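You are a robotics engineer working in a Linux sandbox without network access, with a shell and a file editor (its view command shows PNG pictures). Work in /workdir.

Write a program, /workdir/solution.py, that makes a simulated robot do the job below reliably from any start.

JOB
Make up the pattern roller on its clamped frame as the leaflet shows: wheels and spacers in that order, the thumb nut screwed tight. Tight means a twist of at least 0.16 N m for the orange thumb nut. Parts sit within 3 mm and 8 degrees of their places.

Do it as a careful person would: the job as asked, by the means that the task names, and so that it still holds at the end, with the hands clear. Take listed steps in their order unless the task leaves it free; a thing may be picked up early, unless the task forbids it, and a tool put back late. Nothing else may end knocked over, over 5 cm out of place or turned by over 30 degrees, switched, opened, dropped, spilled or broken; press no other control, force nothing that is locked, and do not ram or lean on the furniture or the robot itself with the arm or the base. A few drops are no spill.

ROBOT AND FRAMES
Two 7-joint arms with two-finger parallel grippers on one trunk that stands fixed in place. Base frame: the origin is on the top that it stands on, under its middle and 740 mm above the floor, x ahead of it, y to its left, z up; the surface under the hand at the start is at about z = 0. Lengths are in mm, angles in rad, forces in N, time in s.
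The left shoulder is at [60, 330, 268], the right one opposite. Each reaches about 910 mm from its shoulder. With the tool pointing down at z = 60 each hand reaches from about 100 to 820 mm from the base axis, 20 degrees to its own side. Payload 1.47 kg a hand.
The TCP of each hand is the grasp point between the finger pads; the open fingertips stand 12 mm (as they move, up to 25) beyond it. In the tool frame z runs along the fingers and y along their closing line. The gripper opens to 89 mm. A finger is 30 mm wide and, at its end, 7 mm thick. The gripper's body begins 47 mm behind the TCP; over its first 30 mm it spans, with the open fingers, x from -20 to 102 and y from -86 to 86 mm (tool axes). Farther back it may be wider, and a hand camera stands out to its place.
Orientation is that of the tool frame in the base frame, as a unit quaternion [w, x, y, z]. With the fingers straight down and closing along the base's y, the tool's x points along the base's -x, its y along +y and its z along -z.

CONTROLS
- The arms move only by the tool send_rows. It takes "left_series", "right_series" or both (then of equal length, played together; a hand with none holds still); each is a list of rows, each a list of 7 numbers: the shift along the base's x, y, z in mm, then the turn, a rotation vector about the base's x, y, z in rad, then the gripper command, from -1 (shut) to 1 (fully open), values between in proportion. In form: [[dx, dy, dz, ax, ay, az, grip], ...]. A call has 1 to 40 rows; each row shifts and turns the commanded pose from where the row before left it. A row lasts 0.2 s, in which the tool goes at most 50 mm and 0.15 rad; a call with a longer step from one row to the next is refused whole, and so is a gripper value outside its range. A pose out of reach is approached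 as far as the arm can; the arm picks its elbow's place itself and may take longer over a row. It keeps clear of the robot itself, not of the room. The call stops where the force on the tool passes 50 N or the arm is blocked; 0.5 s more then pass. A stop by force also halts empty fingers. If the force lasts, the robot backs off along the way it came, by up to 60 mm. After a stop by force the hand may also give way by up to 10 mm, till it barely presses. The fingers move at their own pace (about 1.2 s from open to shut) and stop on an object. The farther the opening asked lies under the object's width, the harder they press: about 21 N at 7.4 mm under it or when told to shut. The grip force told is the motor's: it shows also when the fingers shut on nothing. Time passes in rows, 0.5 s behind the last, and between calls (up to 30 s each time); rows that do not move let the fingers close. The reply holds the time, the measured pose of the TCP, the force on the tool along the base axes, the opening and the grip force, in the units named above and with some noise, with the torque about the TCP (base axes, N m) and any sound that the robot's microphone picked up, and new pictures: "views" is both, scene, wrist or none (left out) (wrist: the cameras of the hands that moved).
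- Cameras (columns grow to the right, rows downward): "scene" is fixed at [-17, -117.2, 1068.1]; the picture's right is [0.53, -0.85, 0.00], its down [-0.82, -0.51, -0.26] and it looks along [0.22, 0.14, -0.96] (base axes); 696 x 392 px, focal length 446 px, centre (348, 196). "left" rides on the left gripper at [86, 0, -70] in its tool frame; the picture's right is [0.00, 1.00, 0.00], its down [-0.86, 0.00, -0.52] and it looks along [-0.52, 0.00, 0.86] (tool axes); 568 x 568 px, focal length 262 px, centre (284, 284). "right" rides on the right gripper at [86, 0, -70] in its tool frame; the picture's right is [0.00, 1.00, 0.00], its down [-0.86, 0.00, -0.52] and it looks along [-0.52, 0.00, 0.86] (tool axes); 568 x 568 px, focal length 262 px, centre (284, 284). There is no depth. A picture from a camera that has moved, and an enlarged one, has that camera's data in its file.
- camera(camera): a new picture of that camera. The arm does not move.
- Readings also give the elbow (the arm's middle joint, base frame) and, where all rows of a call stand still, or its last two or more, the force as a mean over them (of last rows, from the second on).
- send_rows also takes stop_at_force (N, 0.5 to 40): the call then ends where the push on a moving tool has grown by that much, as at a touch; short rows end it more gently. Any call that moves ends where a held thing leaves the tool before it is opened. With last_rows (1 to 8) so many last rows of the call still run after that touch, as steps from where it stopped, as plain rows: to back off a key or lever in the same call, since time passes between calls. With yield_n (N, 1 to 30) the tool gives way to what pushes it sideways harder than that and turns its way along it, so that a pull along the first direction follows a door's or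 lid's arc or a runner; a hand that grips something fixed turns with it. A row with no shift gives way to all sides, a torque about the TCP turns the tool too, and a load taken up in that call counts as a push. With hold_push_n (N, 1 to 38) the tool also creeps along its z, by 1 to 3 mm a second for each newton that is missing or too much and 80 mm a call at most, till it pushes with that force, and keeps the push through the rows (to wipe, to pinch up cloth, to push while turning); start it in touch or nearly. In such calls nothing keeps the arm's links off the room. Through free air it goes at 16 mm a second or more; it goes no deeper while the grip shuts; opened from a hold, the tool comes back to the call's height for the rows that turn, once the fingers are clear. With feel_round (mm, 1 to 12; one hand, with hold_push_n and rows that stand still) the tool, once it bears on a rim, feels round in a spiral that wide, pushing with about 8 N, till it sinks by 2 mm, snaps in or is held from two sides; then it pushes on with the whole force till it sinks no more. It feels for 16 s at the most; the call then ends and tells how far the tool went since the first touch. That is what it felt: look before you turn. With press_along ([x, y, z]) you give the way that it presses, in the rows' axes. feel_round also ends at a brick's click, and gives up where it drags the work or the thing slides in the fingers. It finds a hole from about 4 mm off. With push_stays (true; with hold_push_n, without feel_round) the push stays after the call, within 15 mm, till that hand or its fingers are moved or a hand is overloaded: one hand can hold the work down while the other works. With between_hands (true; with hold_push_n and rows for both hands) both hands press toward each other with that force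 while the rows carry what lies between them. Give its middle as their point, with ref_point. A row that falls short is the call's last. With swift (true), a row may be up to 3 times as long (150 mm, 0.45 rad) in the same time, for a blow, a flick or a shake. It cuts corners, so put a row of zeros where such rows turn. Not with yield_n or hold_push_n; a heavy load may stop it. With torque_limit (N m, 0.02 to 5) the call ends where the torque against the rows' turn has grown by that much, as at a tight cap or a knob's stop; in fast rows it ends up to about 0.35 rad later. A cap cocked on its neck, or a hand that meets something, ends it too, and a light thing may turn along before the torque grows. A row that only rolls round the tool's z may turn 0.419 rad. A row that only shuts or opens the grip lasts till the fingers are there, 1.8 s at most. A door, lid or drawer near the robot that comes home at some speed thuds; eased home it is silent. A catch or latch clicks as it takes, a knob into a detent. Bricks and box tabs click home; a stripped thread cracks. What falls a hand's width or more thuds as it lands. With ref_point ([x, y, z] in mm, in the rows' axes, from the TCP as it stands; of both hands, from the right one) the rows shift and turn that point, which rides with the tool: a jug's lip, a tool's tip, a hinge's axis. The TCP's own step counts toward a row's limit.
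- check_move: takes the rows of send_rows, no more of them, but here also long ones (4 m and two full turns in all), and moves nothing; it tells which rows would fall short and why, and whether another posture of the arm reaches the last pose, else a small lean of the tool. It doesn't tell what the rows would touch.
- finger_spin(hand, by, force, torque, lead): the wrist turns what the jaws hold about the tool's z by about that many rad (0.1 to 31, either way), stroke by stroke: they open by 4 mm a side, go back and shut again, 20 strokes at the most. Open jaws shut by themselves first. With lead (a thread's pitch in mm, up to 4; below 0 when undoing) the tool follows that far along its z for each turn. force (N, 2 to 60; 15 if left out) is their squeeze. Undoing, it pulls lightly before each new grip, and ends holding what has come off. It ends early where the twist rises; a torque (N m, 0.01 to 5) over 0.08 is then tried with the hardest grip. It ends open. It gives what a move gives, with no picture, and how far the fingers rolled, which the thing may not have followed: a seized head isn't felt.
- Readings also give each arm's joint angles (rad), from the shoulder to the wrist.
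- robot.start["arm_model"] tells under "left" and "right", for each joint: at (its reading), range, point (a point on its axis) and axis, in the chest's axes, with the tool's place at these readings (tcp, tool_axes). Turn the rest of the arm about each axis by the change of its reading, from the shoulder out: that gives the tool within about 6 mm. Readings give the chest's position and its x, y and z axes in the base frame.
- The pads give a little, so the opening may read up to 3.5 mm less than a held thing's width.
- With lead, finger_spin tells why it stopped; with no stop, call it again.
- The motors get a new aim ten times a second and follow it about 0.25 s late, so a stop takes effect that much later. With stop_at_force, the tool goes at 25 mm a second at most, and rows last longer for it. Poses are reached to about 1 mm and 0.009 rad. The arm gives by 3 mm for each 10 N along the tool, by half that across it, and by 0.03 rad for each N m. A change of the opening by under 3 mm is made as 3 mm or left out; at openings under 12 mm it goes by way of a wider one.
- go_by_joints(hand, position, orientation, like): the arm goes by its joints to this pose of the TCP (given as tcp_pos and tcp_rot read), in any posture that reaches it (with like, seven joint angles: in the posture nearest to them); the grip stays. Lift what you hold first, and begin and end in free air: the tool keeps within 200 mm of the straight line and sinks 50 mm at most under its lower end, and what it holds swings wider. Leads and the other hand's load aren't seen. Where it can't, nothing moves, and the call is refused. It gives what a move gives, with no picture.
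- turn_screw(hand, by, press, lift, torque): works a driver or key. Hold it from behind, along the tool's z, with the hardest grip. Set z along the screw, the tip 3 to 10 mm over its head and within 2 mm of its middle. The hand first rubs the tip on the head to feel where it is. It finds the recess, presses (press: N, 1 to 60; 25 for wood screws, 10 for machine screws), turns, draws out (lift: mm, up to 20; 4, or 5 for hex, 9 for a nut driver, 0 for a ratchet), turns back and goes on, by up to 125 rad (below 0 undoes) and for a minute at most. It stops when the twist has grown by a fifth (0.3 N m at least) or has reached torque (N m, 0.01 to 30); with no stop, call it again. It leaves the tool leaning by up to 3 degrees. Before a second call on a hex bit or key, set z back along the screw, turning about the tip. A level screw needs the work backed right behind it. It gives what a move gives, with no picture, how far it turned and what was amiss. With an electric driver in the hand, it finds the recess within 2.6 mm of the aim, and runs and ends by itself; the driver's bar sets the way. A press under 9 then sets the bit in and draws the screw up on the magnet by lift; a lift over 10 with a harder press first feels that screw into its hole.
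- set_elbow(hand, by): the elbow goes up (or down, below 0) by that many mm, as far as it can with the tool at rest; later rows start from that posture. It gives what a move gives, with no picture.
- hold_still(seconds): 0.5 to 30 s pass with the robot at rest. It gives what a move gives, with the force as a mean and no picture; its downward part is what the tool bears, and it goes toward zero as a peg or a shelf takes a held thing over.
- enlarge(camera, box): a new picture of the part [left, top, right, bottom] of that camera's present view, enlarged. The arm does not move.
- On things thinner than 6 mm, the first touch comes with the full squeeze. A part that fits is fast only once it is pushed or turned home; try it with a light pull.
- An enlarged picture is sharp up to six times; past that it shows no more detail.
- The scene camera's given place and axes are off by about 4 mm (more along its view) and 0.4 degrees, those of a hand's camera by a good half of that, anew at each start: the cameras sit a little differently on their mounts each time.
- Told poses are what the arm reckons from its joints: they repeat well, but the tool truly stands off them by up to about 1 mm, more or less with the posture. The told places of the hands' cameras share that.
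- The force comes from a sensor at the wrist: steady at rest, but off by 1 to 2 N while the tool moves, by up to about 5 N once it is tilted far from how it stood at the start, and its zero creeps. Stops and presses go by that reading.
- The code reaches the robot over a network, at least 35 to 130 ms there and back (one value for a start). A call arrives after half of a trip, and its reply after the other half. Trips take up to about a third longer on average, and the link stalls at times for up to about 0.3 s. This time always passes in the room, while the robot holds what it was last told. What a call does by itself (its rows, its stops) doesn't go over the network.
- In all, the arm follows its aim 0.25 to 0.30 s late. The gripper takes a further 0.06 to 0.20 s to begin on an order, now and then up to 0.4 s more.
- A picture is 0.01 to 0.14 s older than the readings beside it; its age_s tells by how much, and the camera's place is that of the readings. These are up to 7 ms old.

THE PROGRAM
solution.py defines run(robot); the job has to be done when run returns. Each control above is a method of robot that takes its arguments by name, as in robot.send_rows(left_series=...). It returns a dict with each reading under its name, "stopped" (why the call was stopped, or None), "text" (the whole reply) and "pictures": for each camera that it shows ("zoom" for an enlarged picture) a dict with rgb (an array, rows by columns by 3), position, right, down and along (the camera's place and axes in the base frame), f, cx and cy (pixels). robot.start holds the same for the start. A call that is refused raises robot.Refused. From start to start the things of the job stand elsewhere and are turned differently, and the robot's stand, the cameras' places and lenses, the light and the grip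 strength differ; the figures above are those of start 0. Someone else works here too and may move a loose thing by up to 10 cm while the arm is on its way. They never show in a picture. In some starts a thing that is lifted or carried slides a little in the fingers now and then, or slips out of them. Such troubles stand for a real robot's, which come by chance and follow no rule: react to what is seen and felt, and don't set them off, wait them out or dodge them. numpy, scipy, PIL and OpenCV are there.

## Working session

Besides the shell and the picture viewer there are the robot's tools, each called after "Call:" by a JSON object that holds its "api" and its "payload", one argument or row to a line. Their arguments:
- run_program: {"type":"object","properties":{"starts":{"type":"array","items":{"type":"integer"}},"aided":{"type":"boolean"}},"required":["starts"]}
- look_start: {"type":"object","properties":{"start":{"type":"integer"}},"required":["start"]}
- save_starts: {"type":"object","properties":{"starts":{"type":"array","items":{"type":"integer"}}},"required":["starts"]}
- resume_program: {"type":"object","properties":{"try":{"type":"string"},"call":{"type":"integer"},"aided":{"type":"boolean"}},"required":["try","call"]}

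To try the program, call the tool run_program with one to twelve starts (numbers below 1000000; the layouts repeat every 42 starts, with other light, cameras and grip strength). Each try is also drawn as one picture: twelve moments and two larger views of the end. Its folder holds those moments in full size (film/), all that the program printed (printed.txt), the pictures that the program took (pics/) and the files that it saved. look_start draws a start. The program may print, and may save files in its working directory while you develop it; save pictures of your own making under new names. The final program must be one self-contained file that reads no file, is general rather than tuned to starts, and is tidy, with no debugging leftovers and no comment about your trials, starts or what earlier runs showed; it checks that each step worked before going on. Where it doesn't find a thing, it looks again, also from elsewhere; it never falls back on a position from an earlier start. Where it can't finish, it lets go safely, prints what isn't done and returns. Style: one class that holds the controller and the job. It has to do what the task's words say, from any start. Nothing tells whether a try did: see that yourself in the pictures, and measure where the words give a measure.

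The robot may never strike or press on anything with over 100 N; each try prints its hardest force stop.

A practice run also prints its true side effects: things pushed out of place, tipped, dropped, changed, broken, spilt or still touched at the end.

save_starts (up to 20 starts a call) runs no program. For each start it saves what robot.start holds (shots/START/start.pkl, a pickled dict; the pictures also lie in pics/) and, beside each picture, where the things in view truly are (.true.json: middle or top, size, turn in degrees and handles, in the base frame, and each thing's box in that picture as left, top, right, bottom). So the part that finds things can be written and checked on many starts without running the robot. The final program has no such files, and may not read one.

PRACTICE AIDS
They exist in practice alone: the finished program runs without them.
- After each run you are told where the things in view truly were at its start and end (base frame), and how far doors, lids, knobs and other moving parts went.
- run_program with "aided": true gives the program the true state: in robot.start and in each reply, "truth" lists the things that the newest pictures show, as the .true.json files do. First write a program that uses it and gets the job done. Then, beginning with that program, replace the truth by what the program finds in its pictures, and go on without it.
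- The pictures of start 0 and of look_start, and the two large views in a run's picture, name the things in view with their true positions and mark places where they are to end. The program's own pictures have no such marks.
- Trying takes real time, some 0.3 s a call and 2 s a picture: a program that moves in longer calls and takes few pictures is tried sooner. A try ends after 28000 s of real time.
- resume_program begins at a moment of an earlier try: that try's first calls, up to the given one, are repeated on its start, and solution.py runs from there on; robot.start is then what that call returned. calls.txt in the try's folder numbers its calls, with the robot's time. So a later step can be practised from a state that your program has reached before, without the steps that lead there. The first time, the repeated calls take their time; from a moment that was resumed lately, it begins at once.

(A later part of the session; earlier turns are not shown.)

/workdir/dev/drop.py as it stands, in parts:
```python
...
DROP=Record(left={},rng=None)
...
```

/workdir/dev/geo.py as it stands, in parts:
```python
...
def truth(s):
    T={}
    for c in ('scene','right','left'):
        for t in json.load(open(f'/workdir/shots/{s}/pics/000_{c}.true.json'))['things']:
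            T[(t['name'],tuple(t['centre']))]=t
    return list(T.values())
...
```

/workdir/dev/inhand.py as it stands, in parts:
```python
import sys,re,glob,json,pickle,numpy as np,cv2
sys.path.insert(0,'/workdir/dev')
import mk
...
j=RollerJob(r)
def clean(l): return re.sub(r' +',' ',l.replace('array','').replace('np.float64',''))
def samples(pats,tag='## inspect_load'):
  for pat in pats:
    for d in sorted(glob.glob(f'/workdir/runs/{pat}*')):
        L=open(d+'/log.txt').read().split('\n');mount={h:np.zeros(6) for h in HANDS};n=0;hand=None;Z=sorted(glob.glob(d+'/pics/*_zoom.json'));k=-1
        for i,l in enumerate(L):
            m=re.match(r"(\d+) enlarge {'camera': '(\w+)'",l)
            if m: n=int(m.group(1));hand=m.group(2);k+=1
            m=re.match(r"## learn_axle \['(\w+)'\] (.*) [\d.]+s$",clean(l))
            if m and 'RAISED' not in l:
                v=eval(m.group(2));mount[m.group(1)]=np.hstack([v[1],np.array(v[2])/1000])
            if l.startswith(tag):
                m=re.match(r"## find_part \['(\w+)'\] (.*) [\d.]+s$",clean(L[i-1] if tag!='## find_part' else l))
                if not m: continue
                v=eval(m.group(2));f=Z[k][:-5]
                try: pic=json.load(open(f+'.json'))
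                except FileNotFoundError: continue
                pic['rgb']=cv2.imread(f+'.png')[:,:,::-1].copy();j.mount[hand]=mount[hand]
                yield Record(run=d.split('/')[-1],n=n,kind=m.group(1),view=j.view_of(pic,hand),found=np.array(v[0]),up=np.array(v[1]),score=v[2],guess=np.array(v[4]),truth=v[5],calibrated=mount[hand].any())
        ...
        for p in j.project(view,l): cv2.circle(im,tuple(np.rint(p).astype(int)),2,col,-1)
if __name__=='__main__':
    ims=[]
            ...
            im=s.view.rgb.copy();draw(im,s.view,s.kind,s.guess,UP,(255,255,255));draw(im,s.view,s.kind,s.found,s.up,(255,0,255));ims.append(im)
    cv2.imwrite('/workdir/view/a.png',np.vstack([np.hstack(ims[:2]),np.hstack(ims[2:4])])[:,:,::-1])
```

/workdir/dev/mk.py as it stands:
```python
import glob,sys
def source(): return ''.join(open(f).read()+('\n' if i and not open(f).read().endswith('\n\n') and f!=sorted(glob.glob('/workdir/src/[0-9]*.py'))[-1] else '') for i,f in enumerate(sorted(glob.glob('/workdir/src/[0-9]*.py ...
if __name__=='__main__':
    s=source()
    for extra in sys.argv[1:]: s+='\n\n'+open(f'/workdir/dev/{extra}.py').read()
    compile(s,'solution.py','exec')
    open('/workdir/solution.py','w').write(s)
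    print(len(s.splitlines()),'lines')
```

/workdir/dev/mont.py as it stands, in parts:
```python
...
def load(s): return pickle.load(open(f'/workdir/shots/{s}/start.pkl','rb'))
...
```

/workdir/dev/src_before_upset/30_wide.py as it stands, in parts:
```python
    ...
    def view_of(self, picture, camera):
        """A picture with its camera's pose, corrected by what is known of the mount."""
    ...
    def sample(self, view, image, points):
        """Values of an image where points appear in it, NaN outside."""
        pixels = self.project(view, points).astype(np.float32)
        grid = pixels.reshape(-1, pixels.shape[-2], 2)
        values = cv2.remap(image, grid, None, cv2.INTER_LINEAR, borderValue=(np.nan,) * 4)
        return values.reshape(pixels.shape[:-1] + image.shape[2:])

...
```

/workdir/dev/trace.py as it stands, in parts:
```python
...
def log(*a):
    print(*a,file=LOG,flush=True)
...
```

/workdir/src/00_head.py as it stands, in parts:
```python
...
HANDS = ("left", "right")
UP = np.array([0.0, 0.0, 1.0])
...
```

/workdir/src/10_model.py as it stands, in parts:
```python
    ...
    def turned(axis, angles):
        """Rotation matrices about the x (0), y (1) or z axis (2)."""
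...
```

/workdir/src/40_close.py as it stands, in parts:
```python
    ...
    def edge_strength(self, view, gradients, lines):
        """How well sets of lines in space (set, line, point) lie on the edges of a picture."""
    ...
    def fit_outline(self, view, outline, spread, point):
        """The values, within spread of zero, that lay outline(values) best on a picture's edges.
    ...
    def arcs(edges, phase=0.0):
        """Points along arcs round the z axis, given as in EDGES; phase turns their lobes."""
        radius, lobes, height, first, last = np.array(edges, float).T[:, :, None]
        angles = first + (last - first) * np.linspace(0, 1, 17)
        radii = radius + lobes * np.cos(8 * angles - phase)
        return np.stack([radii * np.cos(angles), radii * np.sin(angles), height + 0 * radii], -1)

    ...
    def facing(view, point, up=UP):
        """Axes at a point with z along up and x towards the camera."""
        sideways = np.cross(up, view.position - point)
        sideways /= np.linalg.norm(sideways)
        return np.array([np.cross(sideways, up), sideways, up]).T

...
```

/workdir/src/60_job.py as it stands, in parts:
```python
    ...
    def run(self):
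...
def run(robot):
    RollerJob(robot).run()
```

Call:
{"api": "run_program", "payload": {
  "starts": [18,21,23,27],
  "aided": true
}}

```text
start 18: the program ran to its end; ended at 2270 s after 972 calls; force stops 0; side effects: none; picture: runs/025_start18/film.png
truly, at the start (base frame, mm): green leaf wheel middle [189.0, -105.0, 10.0], turned 149.0 degrees; black spacer middle [-106.0, -106.0, 6.0], turned 14.0 degrees; red star wheel middle [394.0, -413.0, 10.0], turned 90.0 degrees; black spacer middle [284.0, -301.0, 6.0], turned 8.0 degrees; blue stripe wheel middle [12.0, -168.0, 10.0], turned -154.0 degrees; black spacer middle [551.0, -396.0, 6.0], turned 169.0 degrees; yellow dot wheel middle [184.0, 154.0, 10.0], turned 79.0 degrees; orange thumb nut middle [602.0, -272.0, 8.0], turned 177.0 degrees; leaflet middle [486.0, 19.0, 133.0], turned -40.0 degrees
truly, at the end (base frame, mm): 
Trouble: practice drop of green.
Trouble: practice drop of spacer.
Trouble: the right arm found no free way.
Trouble: the right arm found no free way.
Trouble: practice drop of red.
Trouble: the right arm found no free way.
Trouble: the right arm found no free way.
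Trouble: practice drop of spacer.
Trouble: practice drop of blue.
Trouble: practice drop of spacer.
Trouble: practice drop of yellow.
Trouble: practice drop of nut.
Trouble: the left arm found no free way.
Trouble: the nut part could not be taken.
Trouble: the nut part could not be taken.
Trouble: the nut part could not be taken.
Trouble: the nut part could not be taken.
Not done: the nut part could not be put on the axle.  The axle holds green, spacer, red, spacer, blue, spacer, yellow; the nut is not known to be tight.

start 21: the program ran to its end; ended at 712 s after 340 calls; force stops 0; side effects: none; picture: runs/025_start21/film.png
truly, at the start (base frame, mm): green leaf wheel middle [230.0, -33.0, 10.0], turned 135.0 degrees; black spacer middle [162.0, 93.0, 6.0], turned 178.0 degrees; red star wheel middle [385.0, -301.0, 10.0], turned 106.0 degrees; black spacer middle [379.0, -45.0, 6.0], turned 141.0 degrees; blue stripe wheel middle [382.0, -149.0, 10.0], turned 68.0 degrees; black spacer middle [214.0, -341.0, 6.0], turned -100.0 degrees; yellow dot wheel middle [269.0, 151.0, 10.0], turned 42.0 degrees; orange thumb nut middle [143.0, -226.0, 8.0], turned -67.0 degrees; leaflet middle [559.0, -155.0, 133.0], turned -84.0 degrees
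truly, at the end (base frame, mm): green leaf wheel middle [265.0, -120.0, 41.0], turned 106.0 degrees; black spacer middle [179.0, 53.0, 6.0], turned -28.0 degrees; red star wheel middle [265.0, -120.0, 73.0], turned 127.0 degrees; black spacer middle [265.0, -120.0, 89.0], turned -40.0 degrees; blue stripe wheel middle [35.0, -218.0, 26.0], turned -107.0 degrees; yellow dot wheel middle [269.0, 151.0, 10.0], turned 42.0 degrees; orange thumb nut middle [143.0, -226.0, 8.0], turned -67.0 degrees
Trouble: practice drop of green.
Trouble: practice drop of spacer.
Trouble: practice drop of red.
Trouble: practice drop of spacer.
Trouble: the spacer part slipped out of the fingers.
Trouble: practice drop of blue.
Trouble: the right arm found no free way.
Trouble: the left arm found no free way.
Trouble: the left arm found no free way.
Trouble: the left arm found no free way.
Trouble: the left arm found no free way.
Not done: the blue part could not be put on the axle.  The axle holds green, spacer, red, spacer; the nut is not known to be tight.

start 23: the program ran to its end; ended at 1953 s after 834 calls; force stops 0; side effects: none; picture: runs/025_start23/film.png
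truly, at the start (base frame, mm): green leaf wheel middle [387.0, -209.0, 10.0], turned -7.0 degrees; black spacer middle [391.0, 33.0, 6.0], turned -29.0 degrees; red star wheel middle [250.0, -584.0, 10.0], turned 100.0 degrees; black spacer middle [412.0, 149.0, 6.0], turned 156.0 degrees; blue stripe wheel middle [226.0, 3.0, 10.0], turned -149.0 degrees; black spacer middle [464.0, -317.0, 6.0], turned -5.0 degrees; yellow dot wheel middle [227.0, 199.0, 10.0], turned -173.0 degrees; orange thumb nut middle [425.0, -426.0, 8.0], turned 32.0 degrees; leaflet middle [627.0, -213.0, 133.0], turned -100.0 degrees
truly, at the end (base frame, mm): green leaf wheel middle [265.0, -120.0, 41.0], turned 19.0 degrees; red star wheel middle [265.0, -120.0, 73.0], turned -70.0 degrees; blue stripe wheel middle [265.0, -120.0, 105.0], turned -5.0 degrees; yellow dot wheel middle [265.0, -120.0, 137.0], turned -157.0 degrees; orange thumb nut middle [427.0, -94.0, 15.0], turned 151.0 degrees
Trouble: practice drop of green.
Trouble: practice drop of spacer.
Trouble: practice drop of red.
Trouble: practice drop of spacer.
Trouble: practice drop of blue.
Trouble: practice drop of spacer.
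Trouble: practice drop of yellow.
Trouble: practice drop of nut.
Trouble: the right arm found no free way.
Trouble: the nut part could not be taken.
Trouble: the nut part could not be taken.
Trouble: the nut part could not be taken.
Trouble: the nut part could not be taken.
Not done: the nut part could not be put on the axle.  The axle holds green, spacer, red, spacer, blue, spacer, yellow; the nut is not known to be tight.

start 27: the program ran to its end; ended at 2346 s after 1041 calls; force stops 0; side effects: none; picture: runs/025_start27/film.png
truly, at the start (base frame, mm): green leaf wheel middle [215.0, 95.0, 10.0], turned 1.0 degrees; black spacer middle [280.0, 48.0, 6.0], turned -107.0 degrees; red star wheel middle [261.0, -477.0, 10.0], turned -177.0 degrees; black spacer middle [103.0, 42.0, 6.0], turned 30.0 degrees; blue stripe wheel middle [276.0, 223.0, 10.0], turned -52.0 degrees; black spacer middle [333.0, -80.0, 6.0], turned 113.0 degrees; orange thumb nut middle [281.0, -398.0, 8.0], turned -82.0 degrees; leaflet middle [536.0, -69.0, 133.0], turned -80.0 degrees
truly, at the end (base frame, mm): green leaf wheel middle [215.0, -70.0, 41.0], turned -63.0 degrees; black spacer middle [215.0, -70.0, 57.0], turned -37.0 degrees; red star wheel middle [215.0, -70.0, 73.0], turned -145.0 degrees; black spacer middle [215.0, -70.0, 121.0], turned 176.0 degrees; blue stripe wheel middle [215.0, -70.0, 105.0], turned 46.0 degrees; black spacer middle [215.0, -70.0, 89.0], turned -137.0 degrees; yellow dot wheel middle [215.0, -70.0, 137.0], turned -89.0 degrees; orange thumb nut middle [212.0, 106.0, 15.0], turned -122.0 degrees
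Trouble: practice drop of green.
Trouble: practice drop of spacer.
Trouble: practice drop of red.
Trouble: practice drop of spacer.
Trouble: practice drop of blue.
Trouble: practice drop of spacer.
Trouble: practice drop of yellow.
Trouble: practice drop of nut.
Trouble: the nut part could not be taken.
Trouble: the nut part could not be taken.
Trouble: the nut part could not be taken.
Trouble: the nut part could not be taken.
Trouble: the nut part could not be taken.
Not done: the nut part could not be put on the axle.  The axle holds green, spacer, red, spacer, blue, spacer, yellow; the nut is not known to be tight.
```

```bash
cd /workdir; cat > dev/ev.sh <<'E'
#!/bin/bash
# ev.sh run [from] [to] [width]
awk -v a=${2:-0} -v b=${3:-99999} '/^[0-9]/{n=$1} n>=a&&n<=b&&/DROP|find_fallen|plan_relay|## pick|RAISED|checkpoint/{print n, $0}' /workdir/runs/$1*/log.txt | sed "s/array//g; s/np.float64//g; s/  */ /g; s/## //; s/[()]//g; s/'//g" | cut -c1-${4:-170}
E
chmod +x dev/ev.sh; dev/ev.sh 025_start23 0 640
```

```text
29 == checkpoint 29 add green,
39 pick [] True 0.4s
43 DROP green [ 423.47 -294.84 106.13]
82 find_fallen [green] [ 423.79, -308.45, 10. ], [0., 0., 1.], 0.7, guess, [ 423.52, -308.36, 10. ], [[422.0, -308.0, 10.0], 0] 6.2s
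85 pick [] False 6.6s
88 pick [] False 0.1s
92 find_fallen [green] [ 418.83, -239.4 , 10. ], [0., 0., 1.], 0.73, guess, [ 418.6 , -239.65, 10. ], [[417.0, -239.0, 10.0], 0] 6.7s
97 pick [] True 7.1s
111 == checkpoint 111 add spacer,
121 pick [] True 0.4s
124 DROP spacer [202.23 -66.8 174.98]
140 find_fallen [spacer] [ 464.29, -317.89, 6. ], [0., 0., 1.], 0.8, guess, [ 464.36, -317.78, 6. ], [[103.0, -163.0, 6.0], 0, [412.0, 149.0, 6.0], 0, [464.0, -317.0, 6.0
145 pick [] True 7.1s
157 == checkpoint 157 add red,
169 pick [] True 0.4s
175 DROP red [ 315.44 -183.09 177.72]
193 find_fallen [red] [379.23, -74.45, 10. ], [0., 0., 1.], 0.71, guess, [379.2 , -74.35, 10. ], [[378.0, -75.0, 10.0], 180] 6.2s
198 pick [] True 6.6s
210 == checkpoint 210 add spacer,
217 find_fallen [spacer] [ 104.5 , -163.15, 6. ], [0., 0., 1.], 0.76, guess, [ 104.41, -163.12, 6. ], [[103.0, -163.0, 6.0], 0, [265.0, -120.0, 57.0], 0] 6.4s
222 pick [] True 6.8s
229 DROP spacer [ 332.15 -146.21 127.26]
248 find_fallen [spacer] [ 56.66, -20.41, 13.25], [-0.91, 0.3 , 0.3 ], 0.32, guess, [ 56.54, -17.02, 18. ], [[324.0, -101.0, 6.0], 180] 6.2s
248 pick [] False 6.6s
255 find_fallen [spacer] [413.22, 148.02, 6. ], [0., 0., 1.], 0.79, guess, [413.18, 148.63, 6. ], [[324.0, -101.0, 6.0], 180, [412.0, 149.0, 6.0], 0] 6.8s
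260 pick [] True 7.3s
272 == checkpoint 272 add blue,
282 pick [] True 0.5s
285 DROP blue [196.69 28.15 71.24]
303 find_fallen [blue] [173.81, 12.54, 22. ], [0., 0., 1.], 0.69, guess, [171.31, 5.63, 10. ], [[170.0, 5.0, 10.0], 0] 6.1s
308 pick [] True 6.5s
320 == checkpoint 320 add spacer,
325 find_fallen [spacer] [ 324.07, -102.03, 6. ], [0., 0., 1.], 0.78, guess, [ 324.09, -101.93, 6. ], [[324.0, -101.0, 6.0], 180] 6.6s
327 pick [] False 7.0s
333 find_fallen [spacer] [ 323.47, -102.32, 6. ], [0., 0., 1.], 0.83, guess, [ 322.87, -101.79, 6. ], [[324.0, -101.0, 6.0], 180] 6.3s
338 pick [] True 6.8s
338 plan_relay [right] right cost 0.1 at [ 420. -120. 0.] tilt 0.78 lean 0.00 head 2.36 open 38.0 q [-0.98 1.05 1.33 2.1 -0.34 1.14 -1.77] 0.2s
351 find_fallen [spacer] [ 420.84, -120.22, 6. ], [0., 0., 1.], 0.82, guess, [ 420.75, -120.51, 6. ], [[420.0, -119.0, 6.0], 180, [265.0, -120.0, 89.0], 0, [265.0, -120.0
356 pick [] True 7.5s
358 DROP spacer [ 456.89 -154.76 185.08]
377 pick [] False 0.1s
385 find_fallen [spacer] [ 391.71, -136.31, 6. ], [0., 0., 1.], 0.72, guess, [ 391.49, -136.24, 6. ], [[391.0, -135.0, 6.0], 0] 6.6s
390 pick [] True 7.0s
404 == checkpoint 404 add yellow,
419 pick [] True 0.4s
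423 DROP yellow [ 170.69 -127.75 185.12]
439 find_fallen [yellow] [188.78, -50.54, 10. ], [0., 0., 1.], 0.75, guess, [188.96, -51.31, 10. ], [[188.0, -51.0, 10.0], 0] 6.0s
444 pick [] True 6.5s
457 == checkpoint 457 add nut,
467 pick [] True 0.4s
469 DROP nut [ 206.51 -212.19 180.16]
482 pick RAISED RuntimeErrorthe right arm found no free way
498 find_fallen [nut] [ 199.68, -246.1 , 8. ], [-0., -0., -1.], 0.8, guess, [ 199.32, -245.59, 8. ], [[200.0, -246.0, 8.0], 180] 13.8s
503 pick [] True 35.2s
503 plan_relay [left] left cost 0.2 at [260. 40. 0.] tilt -0.55 lean 0.00 head -1.05 open 45.0 q [-1.18 0.31 0.2 2.04 -0.02 1.35 0.09] 0.2s
517 find_fallen [nut] [260. , 28.96, 15.65], [-0.5 , 0.87, -0.02], 0.73, guess, [257.62, 32.2 , 8. ], [[260.0, 30.0, 15.0], 90] 13.2s
517 pick [] False 13.6s
530 find_fallen [nut] [261.2 , 28.25, 15.56], [ 0.49, -0.87, -0.01], 0.8, guess, [264.79, 22.65, 8. ], [[260.0, 30.0, 15.0], 90] 13.5s
535 pick [] True 14.0s
535 plan_relay [right] right cost 0.1 at [ 420. -120. 0.] tilt -0.55 lean 0.00 head 1.57 open 45.0 q [ 1.82 0.7 -1.19 2.07 0.22 1.14 -1.09] 0.2s
549 find_fallen [nut] [ 413.2 , -128.15, 15.67], [ 0.01, 1. , -0.02], 0.62, guess, [ 409.37, -124.49, 8. ], [[412.0, -127.0, 15.0], 90] 13.0s
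549 pick [] False 13.5s
554 find_fallen [nut] [ 412.47, -128.25, 15.69], [-0.01, -1. , -0.02], 0.76, guess, [ 413.2 , -128.15, 15.67], [[412.0, -127.0, 15.0], 90] 13.8s
559 pick [] True 14.3s
559 plan_relay [left] left cost 0.2 at [ 420. -100. 0.] tilt -0.55 lean 0.00 head 1.05 open 45.0 q [ 0.26 0.8 -1.09 1.99 0.23 0.65 -1.87] 0.2s
572 find_fallen [nut] [ 416.45, -107.92, 15.73], [-0.5 , -0.87, -0.03], 0.74, guess, [ 413.8 , -111.65, 8. ], [[417.0, -107.0, 15.0], 90] 13.1s
572 pick [] False 13.6s
577 find_fallen [nut] [ 416.68, -107.03, 15.54], [ 0.49, 0.87, -0.01], 0.75, guess, [ 416.45, -107.92, 15.73], [[417.0, -107.0, 15.0], 90] 13.7s
582 pick [] True 14.1s
582 plan_relay [left] left cost 0.1 at [ 420. -100. 0.] tilt -0.55 lean 0.00 head -2.09 open 45.0 q [-1.74 0.94 0.96 1.51 -0.24 1.25 1.25] 0.2s
592 find_fallen [nut] [422.23, -93.36, 15.58], [ 0.49, 0.87, -0.01], 0.73, guess, [424.75, -89.92, 8. ], [[422.0, -93.0, 15.0], 90] 13.7s
592 pick [] False 14.1s
597 find_fallen [nut] [422.01, -94.75, 15.66], [-0.49, -0.87, -0.02], 0.77, guess, [419.08, -99.56, 8. ], [[422.0, -93.0, 15.0], 90] 14.0s
602 pick [] True 14.4s
602 plan_relay [left] left cost 0.1 at [ 420. -100. 0.] tilt -0.55 lean 0.00 head 1.05 open 45.0 q [ 0.3 0.8 -1.1 1.99 0.24 0.66 -1.85] 0.2s
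612 find_fallen [nut] [ 413.4 , -103.78, 15.73], [-0.5 , -0.87, -0.03], 0.72, guess, [ 410.32, -107.13, 8. ], [[414.0, -103.0, 15.0], 90] 13.9s
612 pick [] False 14.4s
617 find_fallen [nut] [ 413.58, -102.58, 15.53], [ 0.49, 0.87, -0. ], 0.77, guess, [416.87, -97.55, 8. ], [[414.0, -103.0, 15.0], 90] 14.1s
622 pick [] True 14.5s
622 plan_relay [left] left cost 0.1 at [ 420. -100. 0.] tilt -0.55 lean 0.00 head -2.09 open 45.0 q [-1.73 0.95 0.95 1.48 -0.24 1.26 1.24] 0.2s
632 find_fallen [nut] [424.63, -92.28, 15.59], [ 0.49, 0.87, -0.01], 0.74, guess, [426.75, -87.92, 8. ], [[424.0, -92.0, 15.0], 90] 12.7s
632 pick [] False 13.2s
637 find_fallen [nut] [424.17, -93.4 , 15.64], [-0.49, -0.87, -0.02], 0.76, guess, [421.01, -98.84, 8. ], [[424.0, -92.0, 15.0], 90] 12.7s
```

```bash
cd /workdir/dev; cat > zs.py <<'E'
import sys,re,glob,json,pickle,numpy as np,cv2
sys.path.insert(0,'/workdir/dev')
from inhand import *
np.set_printoptions(precision=2,suppress=True,linewidth=200)
def zooms(pats,tag='## find_fallen'):
  for pat in pats:
    for d in sorted(glob.glob(f'/workdir/runs/{pat}*')):
        L=open(d+'/log.txt').read().split('\n');mount={h:np.zeros(6) for h in HANDS};n=0;hand=None;Z=sorted(glob.glob(d+'/pics/*_zoom.json'),key=lambda f:int(f.split('/')[-1].split('_')[0]));k=-1
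        for i,l in enumerate(L):
            m=re.match(r"(\d+) enlarge {'camera': '(\w+)'",l)
            if m: n=int(m.group(1));hand=m.group(2);k+=1
            m=re.match(r"## learn_axle \['(\w+)'\] (.*) [\d.]+s$",clean(l))
            if m and 'RAISED' not in l:
                v=eval(m.group(2));mount[m.group(1)]=np.hstack([v[1],np.array(v[2])/1000])
            if l.startswith(tag):
                m=re.match(r"## \w+ \['(\w+)'\] (.*) [\d.]+s$",clean(l))
                v=eval(m.group(2))
                if k>=len(Z): continue
                f=Z[k][:-5];pic=json.load(open(f+'.json'))
                pic['rgb']=cv2.imread(f+'.png')[:,:,::-1].copy();j.mount[hand]=mount[hand]
                T=min(v[5],key=lambda t:np.linalg.norm(np.array(t[0])-v[4]),default=None)
                yield Record(dir=d,run=d.split('/')[-1],n=n,kind=m.group(1),view=j.view_of(pic,hand),middle=np.array(v[0]),up=np.array(v[1]),score=v[2],guess=np.array(v[4]),truth=T)
def sheet(ims,cols=4,S=380):
    ims=[cv2.resize(i,(S,S),interpolation=cv2.INTER_AREA) for i in ims];ims+=[0*ims[0]]*(-len(ims)%cols)
    cv2.imwrite('/workdir/view/a.png',np.vstack([np.hstack(ims[i:i+cols]) for i in range(0,len(ims),cols)])[:,:,::-1])
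def label(im,t):
    im=np.ascontiguousarray(im);cv2.putText(im,t,(4,22),0,0.7,(255,255,0),2);return im
E
python3 - <<'E'
from zs import *
ims=[]
for s in zooms(['025_start23','025_start27','025_start18']):
    if s.kind=='nut' and sum(s.run==r for r,_ in ims)<4: ims.append((s.run,label(s.view.rgb.copy(),f'{s.run[4:]} {s.n} {s.truth and s.truth[1]}')))
sheet([i for _,i in ims])
E
```

```text
(no output)
```

View /workdir/view/a.png

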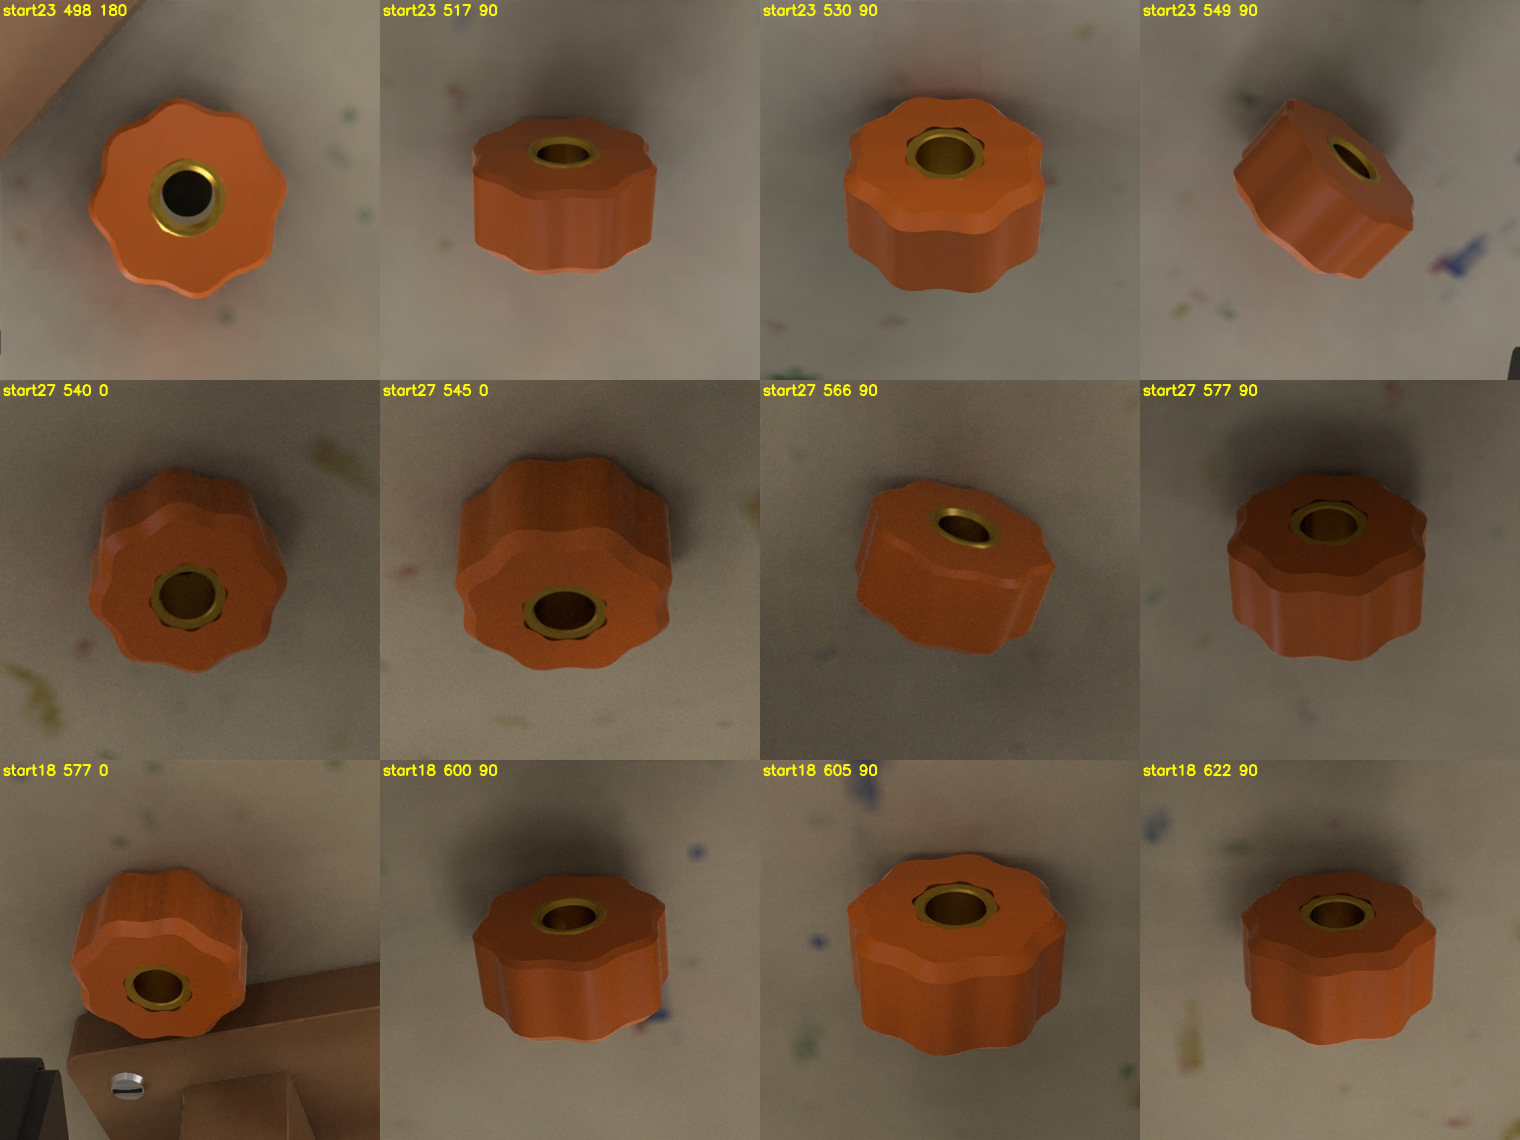

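```bash
cd /workdir/dev; cat > t24.py <<'E'
from zs import *
S=[s for s in zooms(['025_start23','025_start27','025_start18']) if s.kind=='nut']
print(len(S))
# rectified face of each sample
ims=[]
for i,s in enumerate(S):
    up=s.up*np.sign(s.up@(s.view.position-s.middle));ax=j.facing(s.view,s.middle,up)
    g=np.stack(np.meshgrid(np.linspace(-18,18,150),np.linspace(-18,18,150),[7.0]),-1)[:,:,0]
    im=np.nan_to_num(j.sample(s.view,s.view.rgb.astype(np.float32),s.middle+g@ax.T));im=np.clip(im*170/np.percentile(im[...,0],80),0,255).astype(np.uint8)
    im=np.ascontiguousarray(im);cv2.putText(im,f'{i} {np.degrees(np.arccos(up@(s.view.position-s.middle)/np.linalg.norm(s.view.position-s.middle))):.0f}',(2,12),0,0.45,(255,255,0),1);ims.append(im)
sheet(ims,10,150)
pickle.dump(S,open('nuts.pkl','wb'))
E
python3 t24.py
```

```text
105
```

View /workdir/view/a.png

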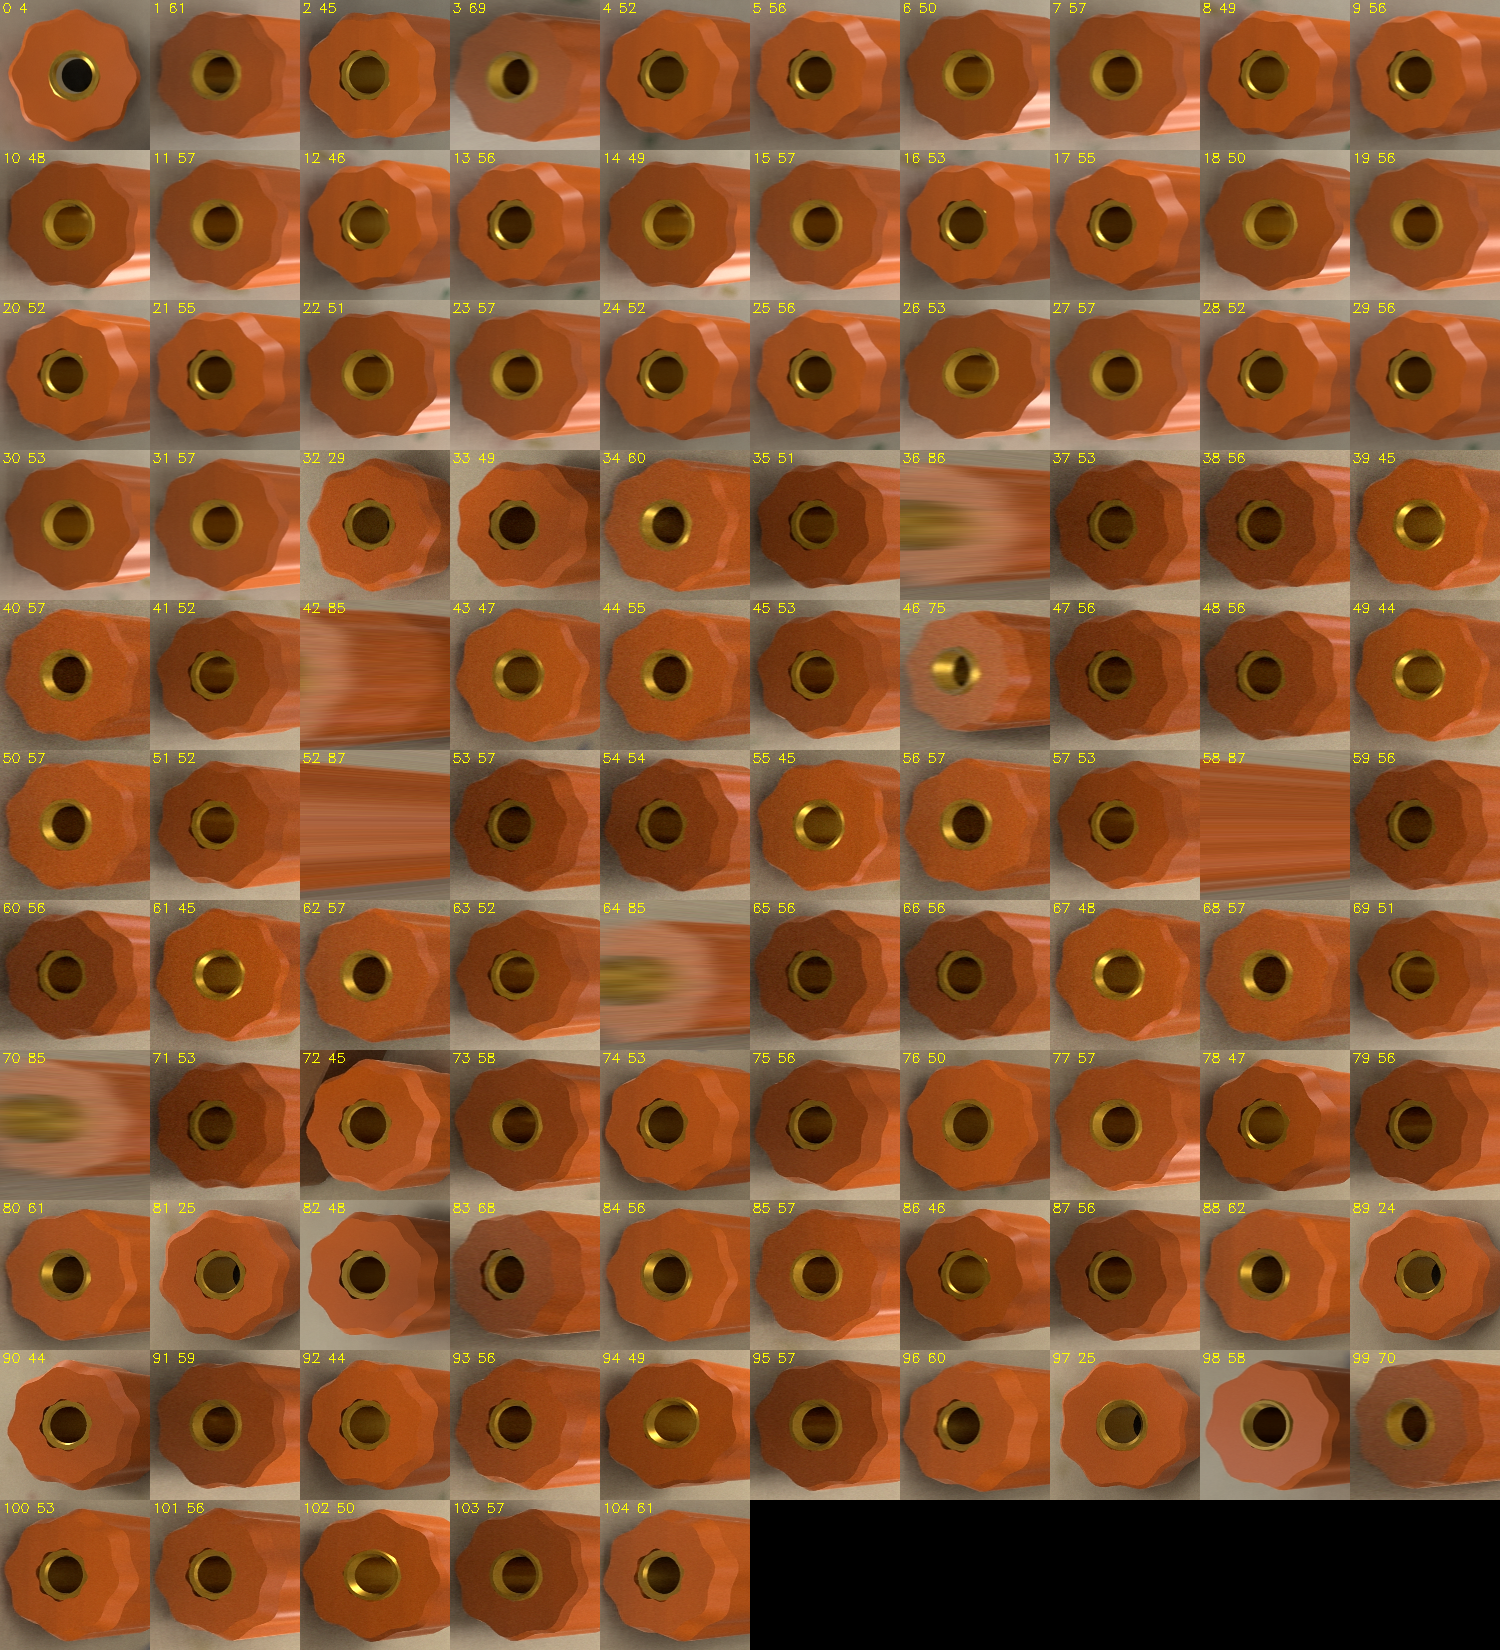

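```bash
cd /workdir/dev; cat > t25.py <<'E'
from zs import *
from scipy.optimize import minimize
S=pickle.load(open('nuts.pkl','rb'))
lab='BBTBTTBBTT BBTTBBTTBB TTBBTTBBTT BBTTBT?TTB BT?BBT?TTB BT?TTBBT?T TBBT?TTBBT ?TTBTTBBTT BTTTBBTTBT TBTTBBTBBB TTBBT'.replace(' ','')
for s,l in zip(S,lab): s.label=l;s.face=s.up*np.sign(s.up@(s.view.position-s.middle))
def grads(s):
    scale=s.view.f/np.linalg.norm(s.middle-s.view.position);sigma=max(.2*scale,1)
    sm=cv2.GaussianBlur(np.log(s.view.rgb.astype(np.float32)+12),(0,0),sigma)
    return [cv2.Sobel(sm,-1,*o,scale=sigma/3) for o in((1,0),(0,1))]
def lines(s,edges,v):
    ax=j.facing(s.view,s.middle,s.face);t=ax@j.turned(1,v[3])@j.turned(0,v[4])
    return (j.arcs(edges,v[5])-8*UP)@t.T+s.middle+ax@v[:3]
def fit(s,edges):
    ax=j.facing(s.view,s.middle,s.face)
    def outline(v):
        t=ax@j.turned(1,v[:,3])@j.turned(0,v[:,4])
        return (j.arcs(edges,v[:,5,None,None])-8*UP)@t[:,None].swapaxes(2,3)+(s.middle+v[:,:3]@ax.T)[:,None,None]
    return j.fit_outline(s.view,outline,np.array([4,3,4,.2,.15,4]),s.middle)
M={'T':[[15.25,.75,13.5,2,4.3],[15.25,.75,.7,-1.2,0],[15.25,.75,.7,0,1.2],[15.25,.75,13.5,-1.2,1.2],[13.3,.66,16,-1.5,1.5],[4.3,0,15.7,-3.14,3.14],[5.4,.3,16,-3.14,0],[5.4,.3,16,0,3.14]],
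   'B':[[15.25,.75,15,2,4.3],[15.25,.75,2.5,-1.2,0],[15.25,.75,2.5,0,1.2],[15.25,.75,15,-1.2,1.2],[14.3,.7,16,-1.5,1.5],[4.1,0,15,-3.14,3.14],[5.8,0,16,-3.14,0],[5.8,0,16,0,3.14]]}
if __name__=='__main__':
  for L in 'TB':
    sub=[s for s in S if s.label==L][::2];E=np.array(M[L],float)
    for s in sub: s.g=grads(s)
    for it in range(2):
        V=[fit(s,E) for s in sub];print(L,np.mean([v[1] for v in V]))
        for group,free in (([0],(0,2)),([1,2],(2,)),([3],(2,)),([4],(0,1)),([5],(0,2)),([6,7],(0,1))):
            def score(x):
                e=E[group].copy();e[:,free]=x
                return np.mean([j.edge_strength(s.view,s.g,lines(s,e,v[0])[None])[0] for s,v in zip(sub,V)])
            x0=E[group[0],list(free)];import itertools
            c=[x0+np.array(d) for d in itertools.product(np.arange(-.6,.61,.15),repeat=len(free))];sc=[score(x) for x in c];x=c[np.argmax(sc)]
            for g in group: E[g,list(free)]=x
            print('  ',group,x,round(max(sc),2))
    print(E.round(2).tolist(),flush=True)
E
time python3 t25.py
```

```text
T 0.6023190714661083
   [0] [14.8 14.1] 0.59
   [1, 2] [0.7] 0.84
   [3] [13.8] 0.59
   [4] [13.45  0.81] 0.56
   [5] [ 4.6 15.4] 0.69
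   [6, 7] [5.4  0.15] 0.55
T 0.661390793585707
   [0] [14.8 14.7] 0.66
   [1, 2] [0.7] 0.85
   [3] [13.8] 0.62
   [4] [13.45  0.81] 0.62
   [5] [ 4.45 15.25] 0.81
   [6, 7] [5.1 0. ] 0.61
[[14.8, 0.75, 14.7, 2.0, 4.3], [15.25, 0.75, 0.7, -1.2, 0.0], [15.25, 0.75, 0.7, 0.0, 1.2], [15.25, 0.75, 13.8, -1.2, 1.2], [13.45, 0.81, 16.0, -1.5, 1.5], [4.45, 0.0, 15.25, -3.14, 3.14], [5.1, 0.0, 16.0, -3.14, 0.0], [5.1, 0.0, 16.0, 0.0, 3.14]]
B 0.6593785868237303
   [0] [14.65 15.3 ] 0.77
   [1, 2] [2.35] 0.8
   [3] [15.] 0.57
   [4] [14.3   0.85] 0.58
   [5] [ 4.4  15.15] 0.78
   [6, 7] [5.2 0. ] 0.63
B 0.7057685574617133
   [0] [14.65 15.3 ] 0.79
   [1, 2] [2.35] 0.8
   [3] [15.] 0.58
   [4] [14.3   0.85] 0.59
   [5] [ 4.4  15.15] 0.78
   [6, 7] [5.2 0. ] 0.65
[[14.65, 0.75, 15.3, 2.0, 4.3], [15.25, 0.75, 2.35, -1.2, 0.0], [15.25, 0.75, 2.35, 0.0, 1.2], [15.25, 0.75, 15.0, -1.2, 1.2], [14.3, 0.85, 16.0, -1.5, 1.5], [4.4, 0.0, 15.15, -3.14, 3.14], [5.2, 0.0, 16.0, -3.14, 0.0], [5.2, 0.0, 16.0, 0.0, 3.14]]
real	0m41.502s
user	0m40.164s
sys	0m2.086s
```

```bash
cd /workdir/dev; cat > t26.py <<'E'
from t25 import *
sub=[s for s in S if s.label in'TB']
T=[[15.25,.75,13.7,2,4.3],[15.25,.75,.7,-1.2,0],[15.25,.75,.7,0,1.2],[15.25,.75,13.7,-1.2,1.2],[13.4,.75,16,-1.5,1.5],[4.4,0,15.2,-3.14,0],[4.4,0,15.2,0,3.14]]
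B=[[15.25,.75,15,2,4.3],[15.25,.75,2.3,-1.2,0],[15.25,.75,2.3,0,1.2],[15.25,.75,15,-1.2,1.2],[14.3,.75,16,-1.5,1.5],[4.4,0,15.2,-3.14,0],[4.4,0,15.2,0,3.14]]
# ring scan with the right model's pose
for L,E in(('T',T),('B',B)):
    ss=[s for s in sub if s.label==L][::2]
    for s in ss: s.g=grads(s);s.v=fit(s,np.array(E))[0]
    for lob in (-.4,-.2,0,.2,.4):
        print(L,lob,np.array([np.mean([j.edge_strength(s.view,s.g,lines(s,np.array([[r,lob,16,a,a+1.57] for a in (0,1.57,3.14,4.71)]),s.v)[None])[0] for s in ss]) for r in np.arange(4.6,6.9,.2)]))
    print('far',L)
    for z in (13.5,14,14.5,15,15.5,16): print(z,np.array([np.mean([j.edge_strength(s.view,s.g,lines(s,np.array([[r,.75,z,2,4.3]]),s.v)[None])[0] for s in ss]) for r in np.arange(13,15.9,.3)]))
D={'T':[],'B':[]}
for s in sub: D[s.label].append(fit(s,np.array(T))[1]-fit(s,np.array(B))[1])
for k in D: print(k,np.sort(D[k]))
E
time python3 t26.py
```

```text
T -0.4 [0.35 0.38 0.41 0.42 0.41 0.37 0.33 0.29 0.27 0.24 0.21 0.19]
T -0.2 [0.42 0.49 0.52 0.52 0.5  0.48 0.43 0.39 0.34 0.29 0.25 0.2 ]
T 0 [0.45 0.55 0.57 0.55 0.55 0.54 0.53 0.48 0.43 0.37 0.29 0.19]
T 0.2 [0.43 0.49 0.51 0.51 0.51 0.53 0.56 0.56 0.53 0.42 0.28 0.19]
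T 0.4 [0.37 0.38 0.4  0.43 0.45 0.48 0.51 0.56 0.53 0.4  0.27 0.18]
far T
13.5 [0.09 0.09 0.12 0.12 0.14 0.18 0.24 0.35 0.48 0.57]
14 [0.1  0.1  0.11 0.15 0.24 0.38 0.55 0.65 0.65 0.56]
14.5 [0.09 0.11 0.23 0.46 0.63 0.7  0.7  0.62 0.48 0.36]
15 [0.22 0.51 0.72 0.76 0.73 0.64 0.48 0.36 0.32 0.31]
15.5 [0.71 0.79 0.76 0.65 0.47 0.38 0.35 0.32 0.31 0.31]
16 [0.72 0.62 0.48 0.37 0.35 0.34 0.32 0.29 0.27 0.25]
B -0.4 [0.33 0.36 0.39 0.41 0.43 0.43 0.43 0.43 0.39 0.32 0.28 0.24]
B -0.2 [0.35 0.4  0.47 0.54 0.55 0.53 0.5  0.5  0.47 0.43 0.35 0.27]
B 0 [0.36 0.41 0.52 0.62 0.62 0.6  0.57 0.49 0.54 0.53 0.41 0.27]
B 0.2 [0.35 0.4  0.47 0.53 0.55 0.55 0.5  0.47 0.51 0.51 0.41 0.27]
B 0.4 [0.32 0.35 0.38 0.41 0.44 0.43 0.42 0.44 0.43 0.39 0.34 0.27]
far B
13.5 [0.1  0.1  0.1  0.09 0.11 0.14 0.14 0.16 0.21 0.24]
14 [0.09 0.08 0.08 0.09 0.12 0.14 0.16 0.22 0.29 0.35]
14.5 [0.08 0.08 0.09 0.09 0.13 0.17 0.26 0.42 0.59 0.66]
15 [0.08 0.08 0.1  0.17 0.31 0.52 0.68 0.76 0.73 0.61]
15.5 [0.14 0.2  0.33 0.53 0.71 0.77 0.74 0.64 0.49 0.37]
16 [0.38 0.48 0.59 0.71 0.72 0.61 0.48 0.39 0.34 0.3 ]
T [0.07 0.08 0.09 0.09 0.1  0.1  0.1  0.1  0.11 0.11 0.11 0.12 0.12 0.12 0.12 0.12 0.12 0.12 0.13 0.13 0.13 0.13 0.13 0.13 0.13 0.14 0.14 0.14 0.14 0.14 0.14 0.14 0.14 0.14 0.15 0.15 0.15 0.15 0.15
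 0.16 0.16 0.16 0.16 0.16 0.16 0.17 0.17 0.17 0.17 0.18 0.18 0.19 0.22]
B [-0.24 -0.23 -0.21 -0.21 -0.18 -0.18 -0.18 -0.18 -0.18 -0.18 -0.18 -0.18 -0.17 -0.17 -0.17 -0.17 -0.17 -0.17 -0.16 -0.16 -0.16 -0.16 -0.16 -0.16 -0.15 -0.15 -0.15 -0.15 -0.15 -0.15 -0.15 -0.14 -0.14
 -0.14 -0.13 -0.13 -0.12 -0.11 -0.1  -0.1  -0.1  -0.1  -0.09 -0.08 -0.07]
real	1m20.979s
user	1m18.868s
sys	0m3.528s
```

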